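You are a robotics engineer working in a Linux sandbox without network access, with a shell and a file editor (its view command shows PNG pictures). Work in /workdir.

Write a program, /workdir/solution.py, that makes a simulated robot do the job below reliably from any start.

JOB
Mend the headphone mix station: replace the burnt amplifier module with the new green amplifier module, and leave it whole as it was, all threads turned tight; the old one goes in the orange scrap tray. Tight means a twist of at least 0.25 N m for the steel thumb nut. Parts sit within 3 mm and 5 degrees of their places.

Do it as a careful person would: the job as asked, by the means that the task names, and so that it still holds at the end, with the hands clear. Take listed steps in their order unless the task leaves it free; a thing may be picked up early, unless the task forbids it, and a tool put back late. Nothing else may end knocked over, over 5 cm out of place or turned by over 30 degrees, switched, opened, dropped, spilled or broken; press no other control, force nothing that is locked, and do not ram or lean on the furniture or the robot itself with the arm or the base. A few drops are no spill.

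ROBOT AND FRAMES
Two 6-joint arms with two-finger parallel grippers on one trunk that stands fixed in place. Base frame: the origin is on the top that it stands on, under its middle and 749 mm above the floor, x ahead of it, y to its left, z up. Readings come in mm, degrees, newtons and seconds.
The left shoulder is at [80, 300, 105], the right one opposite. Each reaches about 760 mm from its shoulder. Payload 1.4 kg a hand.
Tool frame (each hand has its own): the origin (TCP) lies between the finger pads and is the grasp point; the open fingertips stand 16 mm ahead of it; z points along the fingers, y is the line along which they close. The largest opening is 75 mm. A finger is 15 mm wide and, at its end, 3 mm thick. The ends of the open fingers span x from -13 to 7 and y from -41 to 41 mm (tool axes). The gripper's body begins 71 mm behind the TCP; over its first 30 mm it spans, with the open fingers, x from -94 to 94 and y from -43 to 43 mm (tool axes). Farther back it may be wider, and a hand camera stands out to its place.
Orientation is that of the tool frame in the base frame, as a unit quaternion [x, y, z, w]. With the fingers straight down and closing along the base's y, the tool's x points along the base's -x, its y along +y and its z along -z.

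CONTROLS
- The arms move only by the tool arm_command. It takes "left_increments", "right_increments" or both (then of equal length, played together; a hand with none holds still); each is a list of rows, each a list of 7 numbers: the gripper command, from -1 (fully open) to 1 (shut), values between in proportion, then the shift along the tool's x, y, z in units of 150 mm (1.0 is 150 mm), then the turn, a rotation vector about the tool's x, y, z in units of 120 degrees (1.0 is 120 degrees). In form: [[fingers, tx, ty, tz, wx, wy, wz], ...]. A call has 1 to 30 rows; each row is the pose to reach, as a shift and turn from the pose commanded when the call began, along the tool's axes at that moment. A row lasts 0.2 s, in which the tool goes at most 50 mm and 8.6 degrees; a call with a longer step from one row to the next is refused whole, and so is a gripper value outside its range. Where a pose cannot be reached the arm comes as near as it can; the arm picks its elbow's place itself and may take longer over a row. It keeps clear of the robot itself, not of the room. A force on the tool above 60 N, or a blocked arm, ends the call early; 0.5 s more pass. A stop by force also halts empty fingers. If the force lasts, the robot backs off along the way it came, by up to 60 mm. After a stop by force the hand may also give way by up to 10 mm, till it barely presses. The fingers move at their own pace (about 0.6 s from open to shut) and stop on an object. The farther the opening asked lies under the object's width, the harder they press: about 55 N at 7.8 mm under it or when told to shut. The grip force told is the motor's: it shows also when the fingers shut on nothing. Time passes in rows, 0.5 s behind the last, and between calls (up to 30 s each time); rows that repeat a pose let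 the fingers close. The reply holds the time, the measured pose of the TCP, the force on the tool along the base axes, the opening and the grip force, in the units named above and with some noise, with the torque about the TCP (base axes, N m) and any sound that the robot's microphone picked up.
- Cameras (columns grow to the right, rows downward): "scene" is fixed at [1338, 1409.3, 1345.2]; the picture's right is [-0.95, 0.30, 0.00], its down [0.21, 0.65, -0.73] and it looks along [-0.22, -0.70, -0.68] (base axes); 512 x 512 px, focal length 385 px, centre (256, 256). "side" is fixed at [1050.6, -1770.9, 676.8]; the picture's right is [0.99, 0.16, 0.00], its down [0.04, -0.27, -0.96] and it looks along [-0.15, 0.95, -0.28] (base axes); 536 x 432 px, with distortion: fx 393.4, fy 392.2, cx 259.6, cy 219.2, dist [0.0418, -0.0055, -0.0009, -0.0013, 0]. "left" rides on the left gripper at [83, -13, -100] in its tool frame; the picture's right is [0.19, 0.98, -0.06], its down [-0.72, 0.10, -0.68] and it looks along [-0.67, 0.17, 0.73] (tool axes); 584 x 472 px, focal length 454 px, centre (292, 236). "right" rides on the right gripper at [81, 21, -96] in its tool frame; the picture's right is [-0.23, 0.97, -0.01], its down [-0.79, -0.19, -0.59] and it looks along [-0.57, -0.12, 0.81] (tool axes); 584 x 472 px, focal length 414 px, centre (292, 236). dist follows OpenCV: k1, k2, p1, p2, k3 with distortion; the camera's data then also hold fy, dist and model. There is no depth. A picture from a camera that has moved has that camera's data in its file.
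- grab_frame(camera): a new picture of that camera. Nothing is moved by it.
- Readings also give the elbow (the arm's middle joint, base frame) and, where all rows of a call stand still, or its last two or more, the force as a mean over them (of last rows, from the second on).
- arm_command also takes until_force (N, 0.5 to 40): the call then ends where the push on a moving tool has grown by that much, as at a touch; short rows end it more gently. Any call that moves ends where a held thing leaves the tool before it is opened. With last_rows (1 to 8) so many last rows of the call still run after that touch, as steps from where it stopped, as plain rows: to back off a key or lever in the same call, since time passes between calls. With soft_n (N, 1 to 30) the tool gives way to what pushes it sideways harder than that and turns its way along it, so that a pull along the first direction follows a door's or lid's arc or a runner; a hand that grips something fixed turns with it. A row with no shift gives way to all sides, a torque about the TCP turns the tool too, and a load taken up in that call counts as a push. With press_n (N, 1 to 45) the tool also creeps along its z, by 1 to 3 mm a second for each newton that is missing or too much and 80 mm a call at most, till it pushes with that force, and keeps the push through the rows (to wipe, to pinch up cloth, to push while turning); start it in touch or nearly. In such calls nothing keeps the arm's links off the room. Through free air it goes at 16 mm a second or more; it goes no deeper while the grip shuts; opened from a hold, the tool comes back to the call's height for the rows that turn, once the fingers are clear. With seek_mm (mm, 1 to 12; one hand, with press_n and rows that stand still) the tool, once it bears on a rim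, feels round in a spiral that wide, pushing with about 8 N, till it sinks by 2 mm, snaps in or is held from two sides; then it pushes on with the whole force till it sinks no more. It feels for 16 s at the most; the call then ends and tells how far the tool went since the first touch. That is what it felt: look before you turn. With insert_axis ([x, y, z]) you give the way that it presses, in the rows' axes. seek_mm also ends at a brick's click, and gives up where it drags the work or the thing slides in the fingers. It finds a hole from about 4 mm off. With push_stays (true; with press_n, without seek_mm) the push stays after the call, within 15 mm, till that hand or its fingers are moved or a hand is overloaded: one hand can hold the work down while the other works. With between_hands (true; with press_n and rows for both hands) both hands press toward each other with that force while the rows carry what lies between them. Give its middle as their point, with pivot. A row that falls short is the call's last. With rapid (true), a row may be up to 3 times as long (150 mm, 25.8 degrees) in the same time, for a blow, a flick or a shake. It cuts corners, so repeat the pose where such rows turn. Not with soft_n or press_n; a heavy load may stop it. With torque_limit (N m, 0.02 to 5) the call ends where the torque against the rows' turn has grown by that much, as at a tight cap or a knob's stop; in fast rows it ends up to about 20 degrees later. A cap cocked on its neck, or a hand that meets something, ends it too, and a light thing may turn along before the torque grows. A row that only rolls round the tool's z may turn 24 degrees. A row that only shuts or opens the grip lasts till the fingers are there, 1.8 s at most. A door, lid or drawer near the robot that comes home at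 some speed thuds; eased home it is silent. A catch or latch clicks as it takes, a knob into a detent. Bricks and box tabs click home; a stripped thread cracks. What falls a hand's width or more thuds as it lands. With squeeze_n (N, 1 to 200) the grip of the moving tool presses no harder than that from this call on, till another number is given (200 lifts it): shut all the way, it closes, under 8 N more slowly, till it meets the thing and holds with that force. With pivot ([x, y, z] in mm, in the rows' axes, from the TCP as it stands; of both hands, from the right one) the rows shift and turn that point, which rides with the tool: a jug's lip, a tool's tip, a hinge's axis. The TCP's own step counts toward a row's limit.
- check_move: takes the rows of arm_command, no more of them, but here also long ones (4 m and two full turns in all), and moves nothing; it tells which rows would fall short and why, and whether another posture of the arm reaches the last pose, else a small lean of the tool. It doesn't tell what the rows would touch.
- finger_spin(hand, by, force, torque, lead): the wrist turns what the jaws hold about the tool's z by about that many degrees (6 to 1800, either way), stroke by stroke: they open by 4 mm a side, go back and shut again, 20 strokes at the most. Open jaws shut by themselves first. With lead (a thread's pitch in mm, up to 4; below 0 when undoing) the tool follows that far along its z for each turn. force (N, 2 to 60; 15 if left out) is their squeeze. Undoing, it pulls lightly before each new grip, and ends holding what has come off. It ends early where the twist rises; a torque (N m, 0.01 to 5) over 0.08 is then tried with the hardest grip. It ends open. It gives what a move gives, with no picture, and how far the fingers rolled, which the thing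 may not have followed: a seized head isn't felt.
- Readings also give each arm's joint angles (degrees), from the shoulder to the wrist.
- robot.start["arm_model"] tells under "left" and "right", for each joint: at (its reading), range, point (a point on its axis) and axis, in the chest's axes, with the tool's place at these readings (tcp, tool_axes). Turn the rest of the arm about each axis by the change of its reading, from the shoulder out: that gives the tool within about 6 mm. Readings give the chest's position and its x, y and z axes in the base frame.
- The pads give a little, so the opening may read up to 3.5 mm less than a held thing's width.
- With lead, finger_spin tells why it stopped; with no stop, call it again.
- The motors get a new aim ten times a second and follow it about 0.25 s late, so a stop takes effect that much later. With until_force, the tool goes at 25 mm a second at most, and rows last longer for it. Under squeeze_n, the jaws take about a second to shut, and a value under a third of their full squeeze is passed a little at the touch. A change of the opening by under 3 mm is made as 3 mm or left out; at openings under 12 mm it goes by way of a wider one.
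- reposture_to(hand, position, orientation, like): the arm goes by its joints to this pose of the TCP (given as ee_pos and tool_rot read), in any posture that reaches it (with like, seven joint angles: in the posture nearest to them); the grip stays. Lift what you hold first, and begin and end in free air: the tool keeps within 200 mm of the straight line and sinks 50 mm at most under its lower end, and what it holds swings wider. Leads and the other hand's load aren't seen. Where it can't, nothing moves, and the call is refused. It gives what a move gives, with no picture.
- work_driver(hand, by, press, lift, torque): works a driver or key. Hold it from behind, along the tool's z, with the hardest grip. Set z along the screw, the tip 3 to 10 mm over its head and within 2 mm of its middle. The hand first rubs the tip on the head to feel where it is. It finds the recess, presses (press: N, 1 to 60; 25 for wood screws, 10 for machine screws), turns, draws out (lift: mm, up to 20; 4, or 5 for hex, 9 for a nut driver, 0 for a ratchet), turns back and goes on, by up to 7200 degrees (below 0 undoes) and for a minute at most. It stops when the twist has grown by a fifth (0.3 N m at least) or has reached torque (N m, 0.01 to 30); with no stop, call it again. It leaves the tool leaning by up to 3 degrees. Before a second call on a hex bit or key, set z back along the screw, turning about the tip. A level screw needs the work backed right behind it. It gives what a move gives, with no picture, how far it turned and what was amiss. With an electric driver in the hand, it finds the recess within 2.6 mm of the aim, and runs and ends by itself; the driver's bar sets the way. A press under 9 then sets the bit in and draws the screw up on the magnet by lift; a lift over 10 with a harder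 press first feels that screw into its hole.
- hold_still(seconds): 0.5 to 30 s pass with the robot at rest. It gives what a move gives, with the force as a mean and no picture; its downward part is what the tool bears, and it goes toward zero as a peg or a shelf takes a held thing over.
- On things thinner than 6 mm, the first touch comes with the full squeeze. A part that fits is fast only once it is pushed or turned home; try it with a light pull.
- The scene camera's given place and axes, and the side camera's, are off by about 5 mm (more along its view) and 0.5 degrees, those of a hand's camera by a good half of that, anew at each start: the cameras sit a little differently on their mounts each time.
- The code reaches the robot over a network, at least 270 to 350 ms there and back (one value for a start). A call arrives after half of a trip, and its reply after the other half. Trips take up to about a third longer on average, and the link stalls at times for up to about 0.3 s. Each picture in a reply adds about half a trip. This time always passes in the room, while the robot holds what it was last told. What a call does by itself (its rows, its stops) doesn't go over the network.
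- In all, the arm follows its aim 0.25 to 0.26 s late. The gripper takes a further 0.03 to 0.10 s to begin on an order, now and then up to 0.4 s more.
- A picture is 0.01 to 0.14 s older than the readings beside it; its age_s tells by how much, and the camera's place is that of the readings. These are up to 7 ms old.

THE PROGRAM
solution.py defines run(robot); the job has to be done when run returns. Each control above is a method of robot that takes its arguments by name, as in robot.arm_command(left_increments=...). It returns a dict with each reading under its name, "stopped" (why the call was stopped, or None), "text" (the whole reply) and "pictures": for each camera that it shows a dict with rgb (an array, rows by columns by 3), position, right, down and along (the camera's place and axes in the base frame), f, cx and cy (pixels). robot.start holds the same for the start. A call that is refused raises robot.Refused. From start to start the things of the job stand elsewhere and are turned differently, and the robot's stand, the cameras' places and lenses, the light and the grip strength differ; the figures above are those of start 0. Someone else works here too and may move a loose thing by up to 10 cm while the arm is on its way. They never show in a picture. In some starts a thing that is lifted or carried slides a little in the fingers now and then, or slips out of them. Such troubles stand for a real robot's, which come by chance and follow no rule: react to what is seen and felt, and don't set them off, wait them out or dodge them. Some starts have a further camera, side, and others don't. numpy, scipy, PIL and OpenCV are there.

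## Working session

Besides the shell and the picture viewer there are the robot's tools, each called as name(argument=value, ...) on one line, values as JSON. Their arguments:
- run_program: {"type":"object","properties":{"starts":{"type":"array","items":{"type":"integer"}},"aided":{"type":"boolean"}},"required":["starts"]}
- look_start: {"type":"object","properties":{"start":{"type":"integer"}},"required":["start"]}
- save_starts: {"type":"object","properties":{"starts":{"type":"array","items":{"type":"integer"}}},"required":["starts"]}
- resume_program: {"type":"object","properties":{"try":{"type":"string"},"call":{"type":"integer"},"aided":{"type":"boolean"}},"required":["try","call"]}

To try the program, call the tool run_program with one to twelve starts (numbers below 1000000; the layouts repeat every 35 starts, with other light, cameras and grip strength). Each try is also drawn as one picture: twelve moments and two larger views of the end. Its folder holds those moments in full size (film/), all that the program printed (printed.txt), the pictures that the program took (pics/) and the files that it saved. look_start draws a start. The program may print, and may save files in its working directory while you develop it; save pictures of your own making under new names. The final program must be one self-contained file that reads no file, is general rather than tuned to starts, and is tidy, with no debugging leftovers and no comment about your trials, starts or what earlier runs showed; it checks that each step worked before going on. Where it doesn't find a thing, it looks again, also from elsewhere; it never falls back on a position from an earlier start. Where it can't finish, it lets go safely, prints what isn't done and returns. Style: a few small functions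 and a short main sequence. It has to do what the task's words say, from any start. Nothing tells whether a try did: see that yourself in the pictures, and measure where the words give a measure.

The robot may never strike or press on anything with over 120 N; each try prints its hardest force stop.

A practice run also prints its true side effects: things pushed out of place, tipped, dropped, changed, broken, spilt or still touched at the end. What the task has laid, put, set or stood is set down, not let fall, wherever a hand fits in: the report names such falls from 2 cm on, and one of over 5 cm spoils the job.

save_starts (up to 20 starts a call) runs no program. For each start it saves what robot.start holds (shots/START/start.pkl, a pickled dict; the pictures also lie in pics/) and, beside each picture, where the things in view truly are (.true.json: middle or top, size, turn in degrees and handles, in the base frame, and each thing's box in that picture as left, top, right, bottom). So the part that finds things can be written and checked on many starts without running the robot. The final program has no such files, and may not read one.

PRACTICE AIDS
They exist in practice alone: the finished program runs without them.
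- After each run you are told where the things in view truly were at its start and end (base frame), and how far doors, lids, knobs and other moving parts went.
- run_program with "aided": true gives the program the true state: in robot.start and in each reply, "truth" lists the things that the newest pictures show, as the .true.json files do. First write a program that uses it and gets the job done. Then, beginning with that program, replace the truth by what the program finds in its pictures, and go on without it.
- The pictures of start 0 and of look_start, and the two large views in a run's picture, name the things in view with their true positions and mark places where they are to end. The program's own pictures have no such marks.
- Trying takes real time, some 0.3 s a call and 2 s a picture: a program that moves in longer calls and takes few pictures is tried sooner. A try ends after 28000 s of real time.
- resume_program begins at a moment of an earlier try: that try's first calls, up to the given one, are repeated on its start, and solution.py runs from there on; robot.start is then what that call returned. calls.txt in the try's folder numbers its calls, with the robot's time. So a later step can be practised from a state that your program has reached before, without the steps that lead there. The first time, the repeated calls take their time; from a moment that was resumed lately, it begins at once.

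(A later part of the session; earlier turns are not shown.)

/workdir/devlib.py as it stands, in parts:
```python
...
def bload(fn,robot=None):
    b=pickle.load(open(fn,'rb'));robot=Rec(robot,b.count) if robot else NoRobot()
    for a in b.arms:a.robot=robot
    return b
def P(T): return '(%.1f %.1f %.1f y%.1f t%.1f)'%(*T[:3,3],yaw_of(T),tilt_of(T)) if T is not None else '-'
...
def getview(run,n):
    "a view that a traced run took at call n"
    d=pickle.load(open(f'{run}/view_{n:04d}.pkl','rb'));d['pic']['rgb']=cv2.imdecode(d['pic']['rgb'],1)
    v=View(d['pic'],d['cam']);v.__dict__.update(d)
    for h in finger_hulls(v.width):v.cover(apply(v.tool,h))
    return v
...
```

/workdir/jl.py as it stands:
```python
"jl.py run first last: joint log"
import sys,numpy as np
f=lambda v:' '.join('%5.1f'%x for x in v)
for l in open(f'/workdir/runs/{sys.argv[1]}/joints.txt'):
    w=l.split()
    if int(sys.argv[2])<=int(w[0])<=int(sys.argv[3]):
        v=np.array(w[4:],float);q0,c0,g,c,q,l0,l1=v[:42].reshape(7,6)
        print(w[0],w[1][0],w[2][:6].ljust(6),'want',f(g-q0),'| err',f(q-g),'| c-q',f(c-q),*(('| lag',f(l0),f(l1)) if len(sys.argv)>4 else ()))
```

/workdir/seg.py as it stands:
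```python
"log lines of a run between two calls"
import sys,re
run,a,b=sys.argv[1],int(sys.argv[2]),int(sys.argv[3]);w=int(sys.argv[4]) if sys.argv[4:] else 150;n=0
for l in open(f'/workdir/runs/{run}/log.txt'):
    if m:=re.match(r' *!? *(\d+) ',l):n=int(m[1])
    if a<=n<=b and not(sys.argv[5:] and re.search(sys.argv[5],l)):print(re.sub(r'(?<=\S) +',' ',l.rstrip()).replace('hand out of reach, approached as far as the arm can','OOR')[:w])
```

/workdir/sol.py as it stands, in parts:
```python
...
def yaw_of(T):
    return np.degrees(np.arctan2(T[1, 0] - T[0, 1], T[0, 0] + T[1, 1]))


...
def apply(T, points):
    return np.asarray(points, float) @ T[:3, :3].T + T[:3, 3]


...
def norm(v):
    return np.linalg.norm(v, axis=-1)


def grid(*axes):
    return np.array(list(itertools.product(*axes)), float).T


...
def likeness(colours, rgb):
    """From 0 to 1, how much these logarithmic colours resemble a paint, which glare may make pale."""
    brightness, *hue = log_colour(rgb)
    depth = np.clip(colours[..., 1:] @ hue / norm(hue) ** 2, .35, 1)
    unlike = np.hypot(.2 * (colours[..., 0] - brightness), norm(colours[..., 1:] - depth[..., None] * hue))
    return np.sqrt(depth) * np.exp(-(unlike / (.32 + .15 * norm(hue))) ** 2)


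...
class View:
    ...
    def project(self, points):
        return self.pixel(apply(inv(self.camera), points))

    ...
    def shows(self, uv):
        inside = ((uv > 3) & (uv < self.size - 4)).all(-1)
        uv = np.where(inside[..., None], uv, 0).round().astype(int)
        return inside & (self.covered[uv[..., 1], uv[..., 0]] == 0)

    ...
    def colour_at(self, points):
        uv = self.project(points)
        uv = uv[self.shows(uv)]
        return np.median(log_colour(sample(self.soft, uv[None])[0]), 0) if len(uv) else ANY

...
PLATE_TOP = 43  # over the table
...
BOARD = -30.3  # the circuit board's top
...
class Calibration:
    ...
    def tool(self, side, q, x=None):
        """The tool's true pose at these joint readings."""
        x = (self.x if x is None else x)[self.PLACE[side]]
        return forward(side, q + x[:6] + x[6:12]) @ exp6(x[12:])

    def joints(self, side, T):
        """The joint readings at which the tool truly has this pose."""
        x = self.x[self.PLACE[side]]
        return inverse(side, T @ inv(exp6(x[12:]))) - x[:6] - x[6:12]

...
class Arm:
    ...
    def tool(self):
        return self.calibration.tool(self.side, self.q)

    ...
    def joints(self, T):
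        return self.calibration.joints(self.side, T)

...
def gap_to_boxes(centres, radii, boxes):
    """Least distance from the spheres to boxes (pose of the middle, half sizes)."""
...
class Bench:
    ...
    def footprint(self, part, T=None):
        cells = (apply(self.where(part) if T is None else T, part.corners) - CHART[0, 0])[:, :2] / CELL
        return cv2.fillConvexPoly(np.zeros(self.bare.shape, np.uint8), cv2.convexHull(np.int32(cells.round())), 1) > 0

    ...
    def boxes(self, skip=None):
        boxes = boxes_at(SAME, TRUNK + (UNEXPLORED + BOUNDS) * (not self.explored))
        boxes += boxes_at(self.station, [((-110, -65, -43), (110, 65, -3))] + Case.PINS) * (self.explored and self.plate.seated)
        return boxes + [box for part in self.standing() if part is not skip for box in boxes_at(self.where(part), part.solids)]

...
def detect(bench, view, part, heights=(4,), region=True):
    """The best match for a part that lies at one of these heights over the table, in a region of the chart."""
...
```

```bash
cd /workdir && cat > fp.py <<'E'
"fp.py run part-index a b: what detect finds in a run's views"
from devlib import *
import glob
run='runs/'+sys.argv[1];ks=[int(k) for k in sys.argv[2].split(',')];a,z,step=map(int,sys.argv[3:6])
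b=bload(run+'/ck05.pkl');out=[]
for n in [n for n in sorted(int(f[-8:-4]) for f in glob.glob(run+'/view_*.pkl')) if a<=n<=z][::step]:
    v=getview(run,n)
    if v.held:continue
    b.calibration.x[36:]=*v.S[:3,3],yaw_of(v.S)
    for p in b.parts:p.seated,p.T=v.parts[p.name]
    for k in ks:
        p=b.small[k]
        if p.seated:continue
        for tag,m in(('t',detect(b,v,p,[4],b.top)),('c',detect(b,v,p,[PLATE_TOP+BOARD*(not b.plate.seated)],b.footprint(b.case)))):
            if m.worth>1:
                mid=apply(m.T,p.patch[0]);col=v.colour_at(apply(m.T,p.patch[0]+grid(*[(-.45,0,.45)]*3).T*p.patch[1]))
                print(n,p.name[:6],tag,'%.2f/%d w%.1f'%(m.share,m.count,m.worth),P(m.T),'mid %.0f d %.0f like %.2f box %.0f off %.0f'%(mid[2]-b.table,norm(mid-v.camera[:3,3]),likeness(col,p.colour),gap_to_boxes(mid[None],0,b.boxes(p)),norm(mid-apply(p.T,p.patch[0])) if p.T is not None else -1),flush=True)
E
export OMP_NUM_THREADS=1; (time python fp.py 045_start9 1 52 650 2 > /tmp/a.txt) 2>&1 | grep real & (python fp.py 045_start26 1,2,3,6,8 470 760 2 > /tmp/b.txt); wait; cat /tmp/a.txt; echo; sort -k2,2 -s /tmp/b.txt
```

```text
real	1m21.248s
410 new mo c 0.65/53 w1.1 (286.2 -199.8 30.9 y-72.3 t89.6) mid 36 d 122 like 0.66 box 17 off 53
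442 new mo t 0.83/90 w3.2 (38.8 -466.6 8.9 y88.0 t19.2) mid 28 d 241 like 0.69 box 89 off 327
451 new mo c 0.67/40 w1.1 (283.5 -318.1 21.5 y90.8 t83.7) mid 28 d 262 like 0.56 box 11 off 94
465 new mo t 0.67/60 w1.3 (361.5 -292.8 8.5 y85.4 t89.5) mid 13 d 302 like 0.43 box 6 off 201
481 new mo c 0.67/52 w1.2 (227.6 -142.2 39.9 y29.0 t171.5) mid 30 d 161 like 0.46 box -2 off 35
487 new mo c 0.63/62 w1.0 (306.2 -100.6 23.5 y-9.5 t86.3) mid 29 d 348 like 0.56 box 9 off 76
493 new mo t 0.67/35 w1.0 (273.7 -131.2 -5.8 y-162.6 t45.0) mid 9 d 314 like 0.58 box -3 off 155
493 new mo c 0.77/40 w1.7 (256.4 -171.1 49.3 y-153.3 t42.0) mid 65 d 246 like 0.34 box 24 off 123
519 new mo c 0.77/40 w1.7 (355.1 -258.7 35.4 y-70.1 t91.4) mid 40 d 283 like 0.59 box 18 off 61
534 new mo t 0.78/62 w2.2 (247.3 -317.4 -2.9 y-168.8 t85.8) mid 3 d 191 like 0.51 box -3 off 35
534 new mo c 0.72/57 w1.7 (247.6 -320.6 4.7 y98.3 t86.0) mid 11 d 184 like 0.50 box -2 off 29
548 new mo t 0.65/64 w1.2 (202.2 -164.5 14.3 y-178.1 t90.3) mid 19 d 297 like 0.60 box 6 off 160
548 new mo c 0.66/65 w1.3 (219.7 -166.0 49.9 y18.1 t163.4) mid 40 d 274 like 0.61 box 14 off 154
567 new mo t 0.71/70 w1.8 (354.5 -320.0 -0.6 y-87.4 t84.5) mid 5 d 301 like 0.54 box -5 off 34
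571 new mo c 0.64/63 w1.1 (243.1 -318.1 40.1 y113.4 t90.2) mid 45 d 183 like 0.62 box 13 off 21
579 new mo t 0.77/75 w2.3 (198.3 -155.7 28.0 y-151.2 t94.2) mid 31 d 337 like 0.32 box 11 off 133
583 new mo t 0.73/72 w2.0 (264.8 -61.5 -3.2 y36.2 t154.7) mid -12 d 353 like 0.35 box 19 off 216
583 new mo c 0.72/71 w1.9 (263.9 -64.7 -0.4 y37.9 t154.1) mid -9 d 349 like 0.35 box 18 off 212
589 new mo t 0.74/73 w2.1 (299.2 -272.2 25.2 y-79.4 t94.4) mid 28 d 303 like 0.67 box 12 off 34
589 new mo c 0.77/69 w2.2 (217.2 -128.8 11.3 y2.2 t81.7) mid 18 d 248 like 0.31 box 1 off 138
599 new mo c 0.63/60 w1.0 (311.1 -323.4 20.0 y-60.3 t94.2) mid 23 d 191 like 0.64 box 11 off 28
636 new mo c 0.66/65 w1.3 (263.4 -278.2 28.6 y83.4 t92.7) mid 32 d 390 like 0.56 box 11 off 83
642 new mo t 0.63/62 w1.0 (243.8 -309.4 5.5 y-161.0 t87.4) mid 11 d 224 like 0.55 box -2 off 38

471 new mo c 0.82/18 w1.3 (296.0 -124.0 55.2 y-35.5 t27.6) mid 67 d 235 like 0.69 box 24 off 481
495 new mo t 0.69/34 w1.1 (397.7 -3.2 6.8 y126.7 t57.0) mid 13 d 167 like 0.61 box 0 off 358
550 new mo t 0.82/89 w3.1 (378.2 339.0 7.0 y-5.0 t2.2) mid 20 d 198 like 0.75 box 71 off 8
556 new mo t 0.77/69 w2.2 (379.2 336.9 37.9 y149.2 t179.0) mid 21 d 142 like 0.77 box 71 off 2
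471 red kn t 0.88/63 w3.0 (176.6 -135.6 -0.7 y47.3 t0.1) mid 9 d 338 like 0.71 box 45 off 9
495 red kn t 0.88/15 w1.5 (197.7 -115.4 35.5 y-86.0 t179.1) mid 23 d 239 like 0.65 box 52 off 25
532 red kn t 1.00/19 w2.2 (180.6 -136.1 2.5 y52.5 t0.2) mid 12 d 89 like 0.87 box 49 off 6
636 red kn t 0.81/71 w2.6 (185.4 -132.1 1.9 y60.9 t0.4) mid 11 d 159 like 0.73 box 53 off 1
732 red kn t 0.85/73 w3.0 (187.6 -133.4 3.6 y61.5 t0.4) mid 14 d 267 like 0.70 box 55 off 4
744 red kn t 0.82/59 w2.5 (185.2 -134.1 4.1 y61.0 t0.7) mid 14 d 279 like 0.83 box 34 off 4
471 right  t 0.80/66 w2.5 (116.7 -123.8 2.4 y60.4 t0.6) mid 11 d 374 like 0.49 box 44 off 3
495 right  t 0.69/67 w1.6 (245.3 -100.2 16.1 y-75.7 t39.4) mid 22 d 211 like 0.59 box 11 off 126
495 right  c 0.72/36 w1.3 (349.6 -8.5 9.1 y30.1 t0.5) mid 17 d 141 like 0.54 box 3 off 261
550 right  t 0.66/67 w1.3 (504.2 377.5 7.9 y82.3 t33.3) mid 14 d 301 like 0.94 box 120 off 639
609 right  t 0.75/74 w2.1 (394.7 16.1 73.1 y-158.1 t53.0) mid 78 d 290 like 0.85 box 30 off 319
609 right  c 0.72/70 w1.9 (394.6 15.7 73.6 y-158.1 t53.3) mid 78 d 290 like 0.85 box 31 off 319
613 right  t 0.73/73 w2.0 (302.4 -102.8 46.3 y28.0 t106.0) mid 42 d 267 like 0.56 box 6 off 193
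613 right  c 0.72/71 w1.8 (429.2 -52.2 78.7 y24.7 t105.8) mid 75 d 255 like 0.58 box 24 off 329
618 right  t 0.68/32 w1.0 (324.3 69.6 11.5 y110.0 t0.6) mid 20 d 366 like 1.00 box 34 off 286
713 right  c 0.66/49 w1.1 (239.7 -77.2 53.5 y-67.1 t84.9) mid 53 d 110 like 0.44 box 13 off 129
718 right  t 0.76/50 w1.8 (506.8 -1.9 0.5 y89.8 t35.1) mid 7 d 276 like 0.70 box 61 off 415
732 right  t 0.68/69 w1.5 (210.6 -103.0 24.4 y110.9 t50.3) mid 30 d 272 like 0.49 box 26 off 106
732 right  c 0.66/57 w1.2 (366.5 -55.1 39.5 y53.3 t102.5) mid 36 d 391 like 0.36 box -4 off 267
744 right  t 0.87/61 w2.9 (121.1 -126.7 4.1 y145.4 t0.3) mid 13 d 309 like 0.52 box 50 off 103
609 white  t 0.77/57 w2.0 (438.8 2.4 -17.7 y69.7 t163.3) mid -30 d 373 like 0.92 box 30 off 182
609 white  c 0.76/56 w1.9 (440.0 5.2 -23.0 y71.5 t162.6) mid -35 d 379 like 0.92 box 35 off 186
732 white  t 0.65/48 w1.0 (355.8 -63.2 12.3 y-56.3 t61.8) mid 16 d 379 like 0.90 box -16 off 115
732 white  c 0.68/51 w1.3 (358.2 -49.7 43.2 y179.9 t89.7) mid 42 d 369 like 0.92 box -1 off 127
744 white  t 0.75/27 w1.3 (93.8 -290.2 29.1 y120.6 t171.9) mid 17 d 398 like 0.46 box 172 off 325
471 yellow t 0.93/77 w3.8 (333.6 -215.4 3.0 y19.7 t1.3) mid 12 d 317 like 0.79 box 53 off 8
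609 yellow t 0.72/68 w1.8 (337.1 -211.3 4.7 y20.7 t1.4) mid 14 d 288 like 0.72 box 55 off 4
613 yellow t 0.75/61 w2.0 (338.2 -210.3 6.3 y21.8 t1.7) mid 16 d 286 like 0.72 box 54 off 5
618 yellow t 0.71/67 w1.7 (338.2 -210.4 5.2 y20.8 t1.1) mid 15 d 288 like 0.72 box 54 off 4
621 yellow t 0.72/68 w1.8 (338.2 -210.4 5.2 y20.6 t1.1) mid 15 d 287 like 0.72 box 54 off 4
624 yellow t 0.83/39 w2.1 (338.9 -208.7 21.7 y1.3 t173.7) mid 9 d 293 like 0.76 box 52 off 2
732 yellow t 0.84/64 w2.7 (336.4 -209.7 11.3 y152.1 t79.5) mid 12 d 390 like 0.84 box 49 off 7
```

```bash
cd /workdir && grep -h "tray\|new module" runs/045_start2/log.txt | cut -c1-150 | head -30; python seg.py 045_start2 779 800 150; echo; python seg.py 045_start3 768 790 150; ls runs/045_start2 | grep -v view_
```

```text
== 0 find the station, the tray and the new module
 54 t163 > find  scrap tray
  57 locate   scrap tray = True (228.2 221.1 -1.6 y82.4 t2.0) 
 57 t176 > find  new module
  59 locate   new module = True (420.2 157.8 -1.5 y69.5 t1.5) 
== 9 put the burnt module in the scrap tray
 452 locate   scrap tray = True (233.1 221.8 6.6 y82.7 t0.8) 
 454 locate   scrap tray = True (232.8 220.3 6.9 y82.2 t0.5) 
== 10 plug in the new module
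459 t1001 > push_home  new module
 459 t1001 > fetch  new module
  459 t1001 > pick_up  new module
   459 t1001 > find  new module
    461 locate   new module = True (422.2 162.2 -4.4 y70.4 t1.1) 
   461 plan_pick  new module = left (0.0 0.0 27.5 y0.0 t180.0)  
   461 t1006 > take  left new module (0.0 0.0 27.5 y0.0 t180.0)
    465 locate   new module = True (421.4 161.3 -2.6 y70.3 t1.9) 
    468 locate   new module = True (421.7 161.0 -2.6 y70.2 t1.8) 
  473 pick_up  new module = left  
 473 fetch  new module = left  
 510 seat_error  left new module = [0.54 0.42]  
   779 sight left 0.94/318 [ 0.1 0.12 0.76 0.33 0.16 -0.05] moved [ 0.01 -0.13 -0.03]
  779 seat_error left right thumb nut = [0.16 0.39]
== 14 put the red knob back
779 t1637 > push_home red knob
 779 t1637 > fetch red knob
  779 t1637 > pick_up red knob
   779 plan_pick red knob = right (0.0 0.0 21.5 y0.0 t180.0)
   779 t1637 > take right red knob (0.0 0.0 21.5 y0.0 t180.0)
   ! 782 ['right OOR: row 1 (row 1: joint 4 at its end (1 is at the shoulder); short by 27.0 mm and 5.0 degrees)']
    784 locate red knob = True (154.2 53.9 0.6 y137.0 t0.4) cpu2
    787 locate red knob = True (155.6 52.6 0.1 y136.6 t0.5)
    790 check_hand right = M1.00/29 (155.2 52.7 -0.1 y136.6 t1.0) [-0.33 -0.23 21.19 -0.52 0.65 44.98] w19.2
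   792 check_hand right = M1.00/29 (155.0 51.0 32.7 y136.7 t0.9) [-0.33 -0.23 21.19 -0.52 0.65 44.98] w19.2
  792 pick_up red knob = right cpu3
 792 fetch red knob = right cpu3
 792 t1665 > enter right 22
   794 check_hand right = M0.90/26 (301.1 -113.6 78.4 y88.3 t0.8) [-0.33 -0.23 21.19 -0.52 0.65 44.98] w19.2
   794 sight right 0.93/272 [-1.38 -2.8 0.29 -0.42 0.13 -0.34] moved [-0.04 -0.18 -0.01]
   798 check_hand right = M0.83/24 (300.3 -115.9 61.8 y87.7 t1.2) [-0.33 -0.23 21.19 -0.52 0.65 44.98] w19.2
   798 sight right 0.89/211 [ 1.16 1.05 0.46 -0.3 -0. 0.44] moved [0.02 0.13 0.02]
   799 trim right (299.6 -116.3 55.8 y87.9 t0.0) 0.29 = True [ 1.61 -0.76 4.97 -0.43 -1.28 0.1 ]
   800 check_hand right = M0.90/26 (300.5 -114.7 60.8 y88.0 t1.3) [-0.33 -0.23 21.19 -0.52 0.65 44.98] w19.2
   800 sight right 0.93/230 [-0.3 -0.15 -0.25 -0.12 0.13 -0.01] moved [ 0. 0.01 -0. ]

   768 sight right 0.99/156 [-0.72 -3.01 0.07 0.21 -0.05 -0.11] moved [-0.14 -2.6 0.2 ]
  768 seat_error right right thumb nut = [ 0.77 -1.14]
== 14 put the red knob back
768 t1665 > push_home red knob
 768 t1665 > fetch red knob
  768 t1665 > pick_up red knob
   768 plan_pick red knob = right (0.0 0.0 21.5 y0.0 t180.0)
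   768 t1665 > take right red knob (0.0 0.0 21.5 y0.0 t180.0)
    772 locate red knob = True (239.0 89.7 -6.0 y164.4 t0.3)
    772 x take: the red knob is not where it was
   772 x pick_up: the red knob is not where it was
  772 x fetch: the red knob is not where it was
 772 x push_home: the red knob is not where it was
772 t1674 > recover
 775 t1680 > find_station
  779 sight left 0.95/426 [-0.24 0.26 1.29 0.18 0.14 0.03] moved [ 0.05 -0.04 -0.01]
779 t1695 > push_home red knob
 779 t1695 > fetch red knob
  779 t1695 > pick_up red knob
   779 plan_pick red knob = right (0.0 0.0 21.5 y0.0 t180.0)
   779 t1695 > take right red knob (0.0 0.0 21.5 y0.0 t180.0)
    784 locate red knob = True (242.0 88.7 -5.4 y164.6 t0.4)
    787 locate red knob = True (243.3 88.0 -5.8 y163.9 t0.7)
calls.txt
ck00.pkl
ck01.pkl
ck02.pkl
ck03.pkl
ck04.pkl
ck05.pkl
ck06.pkl
ck07.pkl
ck08.pkl
ck09.pkl
ck10.pkl
ck11.pkl
ck12.pkl
ck13.pkl
ck14.pkl
ck15.pkl
ck16.pkl
ck17.pkl
ck18.pkl
ckend.pkl
film
film.png
joints.txt
log.txt
pics
printed.txt
solution.py
```

```bash
cd /workdir && grep -h "red knob" runs/045_start3/log.txt | cut -c1-150 | head -8; python seg.py 045_start3 88 97 150; python jl.py 045_start2 772 783 1 | cut -c1-230; cat > /tmp/x.py <<'E'
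from devlib import *
import glob
run='runs/045_start2';b=bload(run+'/ck01.pkl');AR={a.side:a for a in b.arms}
for n in sorted(int(f[-8:-4]) for f in glob.glob(run+'/view_00[0-5]*.pkl')):
    v=getview(run,n);v.camera=b.calibration.tool(v.side,v.q)@AR[v.side].mount
    o=[]
    for p in(b.tray,b.new):
        m=detect(b,v,p)
        if m.worth>1.5:o.append('%s %.2f/%d %s'%(p.name,m.share,m.count,P(m.T)))
    print(n,v.side,*o)
E
PYTHONPATH=. python /tmp/x.py
```

```text
== 1 take off the red knob
61 t197 > pull_off  red knob
 61 plan_hold  red knob = right (-0.9 0.2 21.9 y165.0 t175.1) (-6.0 -2.8 14.4 y-106.6 t134.4) 71.84  cpu3
 61 t197 > take  right red knob (-0.9 0.2 21.9 y165.0 t175.1)
87 t245 > pick_up  red knob
87 pick_up  red knob = right  
 87 plan_spot  right red knob (0.4 0.1 22.0 y155.5 t174.8) = (213.0 35.6 -2.7 y165.7 t0.0) 330.00  
== 14 put the red knob back
 91 check_hand right = M1.00/29 (212.1 35.1 35.8 y165.6 t0.4) [ 0.39 0.1 22.04 -7.32 1.59 164.17] w19.8
 91 t259 > set_down right (213.0 35.6 -2.7 y165.7 t0.0)
  93 t263 > let_go right
== 2 take off the yellow knob
96 t267 > pull_off yellow knob
 96 plan_hold yellow knob = right (-0.7 0.2 21.9 y165.0 t176.0) (32.2 -0.5 14.8 y-118.9 t132.0) 89.90 cpu2
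 96 t267 > take right yellow knob (-0.7 0.2 21.9 y165.0 t176.0)
773 l g/stro want  -1.7  -1.0   1.0  -1.2   0.8  12.4 | err   0.0   0.0   0.0   0.0   0.0   0.0 | c-q   0.0   0.0   0.0   0.0   0.0   0.0 | lag   0.7  -1.4  -1.8   2.6   3.1   0.0   0.2   0.8   0.6   0.6   0.6   0.6
774 r g/push want  -1.8  -2.6  -5.2   5.7 -11.3   1.2 | err   0.0   0.0   0.0   0.0   0.0   0.0 | c-q   2.3   1.5   6.2  -7.8  12.5  -2.2 | lag   0.2  -0.2   0.0   0.1  -0.2  -0.3   0.2   0.6   0.4   0.3   0.5   0.3
775 r straig want   0.0  -0.9  -6.2   7.0   0.0   0.0 | err  -4.4   0.8  -9.7  11.3 -12.4  -1.3 | c-q   4.6  -1.5   9.4 -10.9  12.2   1.0 | lag   0.2  -0.2   0.0   0.1  -0.2  -0.3   0.2   0.6   0.4   0.3   0.5   0.3
776 l let_go want   0.5  -0.1  -0.3   0.8   1.0   0.2 | err   0.0   0.0   0.0   0.0   0.0   0.0 | c-q   0.1  -1.3  -1.6   1.9   2.1  -0.2 | lag   0.7  -1.4  -1.8   2.6   3.1   0.0   0.2   0.8   0.6   0.6   0.6   0.6
778 l straig want   0.0  -0.7  -4.6   5.3   0.0   0.0 | err   0.5  -1.3  -1.8   2.6   2.5   0.4 | c-q   0.2  -0.8  -0.6   0.5   0.6  -0.4 | lag   0.7  -1.4  -1.8   2.6   3.1   0.0   0.2   0.8   0.6   0.6   0.6   0.6
781 l travel want  68.1 -43.5  18.4  -6.8  -6.9 -18.6 | err   0.3  -0.2  -0.5   0.2   0.5  -0.5 | c-q  -0.0  -0.7   0.8  -0.1  -0.4  -0.7 | lag   0.1  -0.3  -0.3   0.5   0.6  -0.7   0.2   0.7   0.6   0.5   0.5   0.5
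782 r travel want  70.2   0.9  16.6 -22.3  62.8 -67.8 | err -70.2  -0.9 -16.6  22.3 -62.8  67.8 | c-q   0.0   0.0   0.0   0.0   0.0   0.0 | lag   0.2  -0.4   3.1  -3.6  -0.2  -0.3   0.2   0.6   0.1   0.1   0.5   0.3
783 r travel want  70.2   0.9  16.6 -22.3  62.8 -67.8 | err   0.1  -0.9   2.6  -3.4   0.3   0.3 | c-q   0.3   1.0   0.6  -0.2  -0.1  -0.8 | lag   0.2  -0.4   3.1  -3.6  -0.2  -0.3   0.2   0.6   0.1   0.1   0.5   0.3Traceback (most recent call last):
  File "/tmp/x.py", line 1, in <module>
    from devlib import *
  File "/workdir/devlib.py", line 2, in <module>
    import sol
  File "/workdir/sol.py", line 10, in <module>
    import cv2
ModuleNotFoundError: No module named 'cv2'
```

```bash
cd /workdir && cp /tmp/x.py x.py && python x.py
```

```text
1 left new module 0.93/54 (418.9 162.2 -2.6 y69.7 t1.5)
2 right
5 left scrap tray 0.82/50 (232.1 219.1 9.7 y76.2 t12.6)
7 left
10 right scrap tray 0.80/130 (235.2 221.4 2.8 y81.0 t5.0) new module 0.86/84 (417.4 157.2 35.5 y32.3 t173.4)
13 left
15 left scrap tray 0.87/104 (229.4 218.6 -11.4 y82.3 t1.3) new module 0.84/82 (414.8 162.1 13.5 y49.9 t163.1)
18 right
20 right
23 left
27 right
31 left new module 0.78/50 (306.9 -27.4 5.3 y15.4 t92.5)
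34 right scrap tray 0.98/115 (228.8 220.2 12.1 y82.0 t0.5)
37 left new module 0.71/61 (417.4 157.0 1.8 y70.0 t2.1)
40 right scrap tray 0.95/133 (232.0 220.2 8.1 y83.2 t1.2)
43 left
45 left
47 left new module 0.74/50 (407.1 139.1 7.1 y-137.8 t35.1)
50 right
52 right
54 right
57 left scrap tray 0.81/97 (228.3 221.1 -1.6 y82.4 t2.0)
59 left scrap tray 0.88/21 (234.9 221.4 12.1 y79.9 t2.9) new module 0.85/92 (420.1 157.9 -1.4 y69.6 t1.4)
```

```bash
cd /workdir && cat > x.py <<'E'
from devlib import *
import glob
run='runs/045_start2';b=bload(run+'/ck01.pkl');AR={a.side:a for a in b.arms}
for n in sorted(int(f[-8:-4]) for f in glob.glob(run+'/view_0[4-9]*.pkl')):
    v=getview(run,n)
    if n<450 or not v.shows(v.project(b.tray.T[:3,3])):continue
    m=detect(b,v,b.tray)
    if m.worth>1.5:print(n,v.side,'%.2f/%d %s'%(m.share,m.count,P(m.T)))
E
python x.py | head -30; python seg.py 045_start2 640 672 130
```

```text
454 left 0.77/96 (232.8 220.3 7.0 y82.2 t0.5)
734 left 0.95/59 (232.3 241.1 5.0 y84.7 t0.5)
839 right 0.85/75 (237.0 218.2 16.9 y-2.8 t4.3)
914 left 0.90/43 (226.1 227.9 12.7 y81.4 t4.4)
  640 t1346 > let_go right
   644 sight right 0.88/309 [-1.28 -1.98 -0.25 0.01 -0.24 0.23] moved [-0.36 0.02 0.02]
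  644 seat_error right left thumb nut = [-1.13 3.57]
== 13 screw the right thumb nut tight
644 t1351 > screw_on right thumb nut
 644 t1351 > start_thread right thumb nut
  644 t1351 > fetch right thumb nut
   644 t1351 > pick_up right thumb nut
    644 plan_pick right thumb nut = left (0.0 0.0 20.5 y0.0 t180.0)
    644 t1351 > take left right thumb nut (0.0 0.0 20.5 y0.0 t180.0)
     648 locate right thumb nut = True (304.3 119.0 -4.6 y50.3 t0.1)
     656 locate right thumb nut = True (303.4 122.6 -9.8 y50.2 t0.5)
   ! 660 ['stopped in row 3 (left hand): the force on the tool passed its limit at 64 N (the readings are from after the stop); th
     660 x take: the left arm was stopped: stopped in row 3 (left hand): the force on the tool passed its limit at 64 N (the readi
    660 x pick_up: the left arm was stopped: stopped in row 3 (left hand): the force on the tool passed its limit at 64 N (the rea
   660 x fetch: the left arm was stopped: stopped in row 3 (left hand): the force on the tool passed its limit at 64 N (the readin
  660 x start_thread: the left arm was stopped: stopped in row 3 (left hand): the force on the tool passed its limit at 64 N (the 
 660 x screw_on: the left arm was stopped: stopped in row 3 (left hand): the force on the tool passed its limit at 64 N (the readi
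660 t1379 > recover
 665 t1386 > find_station
  667 sight left 0.95/72 [ 0.96 2.08 -0.16 0.65 -0.09 -0.18] moved [ 0.16 0.1 -0.02]
667 t1389 > screw_on right thumb nut
 667 t1389 > start_thread right thumb nut
  667 t1389 > fetch right thumb nut
   667 t1389 > pick_up right thumb nut
    667 plan_pick right thumb nut = left (0.0 0.0 20.5 y0.0 t180.0)
    667 t1389 > take left right thumb nut (0.0 0.0 20.5 y0.0 t180.0)
     670 locate right thumb nut = False (303.4 122.6 -9.8 y50.2 t0.5)
     670 x take: the right thumb nut is not where it was
    670 x pick_up: the right thumb nut is not where it was
   670 x fetch: the right thumb nut is not where it was
  670 x start_thread: the right thumb nut is not where it was
 670 x screw_on: the right thumb nut is not where it was
670 t1394 > recover
```

```bash
cd /workdir && cat > x.py <<'E'
import numpy as np,glob
for d,lim in(('045_start2',638),('045_start3',618),('045_start26',722),('045_start9',999),('044_start9',999)):
    out=[];offs=[]
    for l in open(f'runs/{d}/joints.txt'):
        w=l.split()
        if int(w[0])>=lim:break
        v=np.array(w[4:],float)[:42].reshape(7,6)
        if w[2].split('/')[0] in('travel','nudge'):out.append((np.abs(v[3]-v[4]-v[5]).max().round(1),w[0],w[2][:3]))
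        offs.append(np.abs(v[5]).max())
    print(d,sorted(out)[-8:],max(offs))
E
python x.py | sed 's/np.float64//g'
```

```text
045_start2 [((1.2), '8', 'tra'), ((1.2), '96', 'nud'), ((1.3), '569', 'tra'), ((1.4), '91', 'tra'), ((1.6), '36', 'tra'), ((1.6), '451', 'tra'), ((1.7), '440', 'tra'), ((1.9), '526', 'tra')] 0.792
045_start3 [((1.3), '423', 'nud'), ((1.3), '445', 'tra'), ((1.3), '504', 'tra'), ((1.4), '129', 'tra'), ((1.4), '44', 'tra'), ((1.4), '525', 'nud'), ((1.6), '216', 'tra'), ((1.7), '17', 'tra')] 0.947
045_start26 [((1.4), '40', 'tra'), ((1.4), '615', 'nud'), ((1.4), '619', 'nud'), ((1.5), '53', 'tra'), ((1.5), '533', 'nud'), ((1.5), '622', 'nud'), ((1.7), '611', 'tra'), ((2.2), '616', 'nud')] 1.272
045_start9 [((1.3), '510', 'tra'), ((1.4), '17', 'tra'), ((1.4), '508', 'tra'), ((1.4), '556', 'tra'), ((1.4), '81', 'tra'), ((1.5), '415', 'tra'), ((1.5), '653', 'tra'), ((1.6), '520', 'tra')] 0.842
044_start9 [((1.1), '6', 'tra'), ((1.2), '20', 'tra'), ((1.2), '8', 'tra'), ((1.3), '200', 'tra'), ((1.3), '40', 'tra'), ((1.3), '42', 'tra'), ((1.4), '17', 'tra'), ((1.4), '25', 'tra')] 1.398
```

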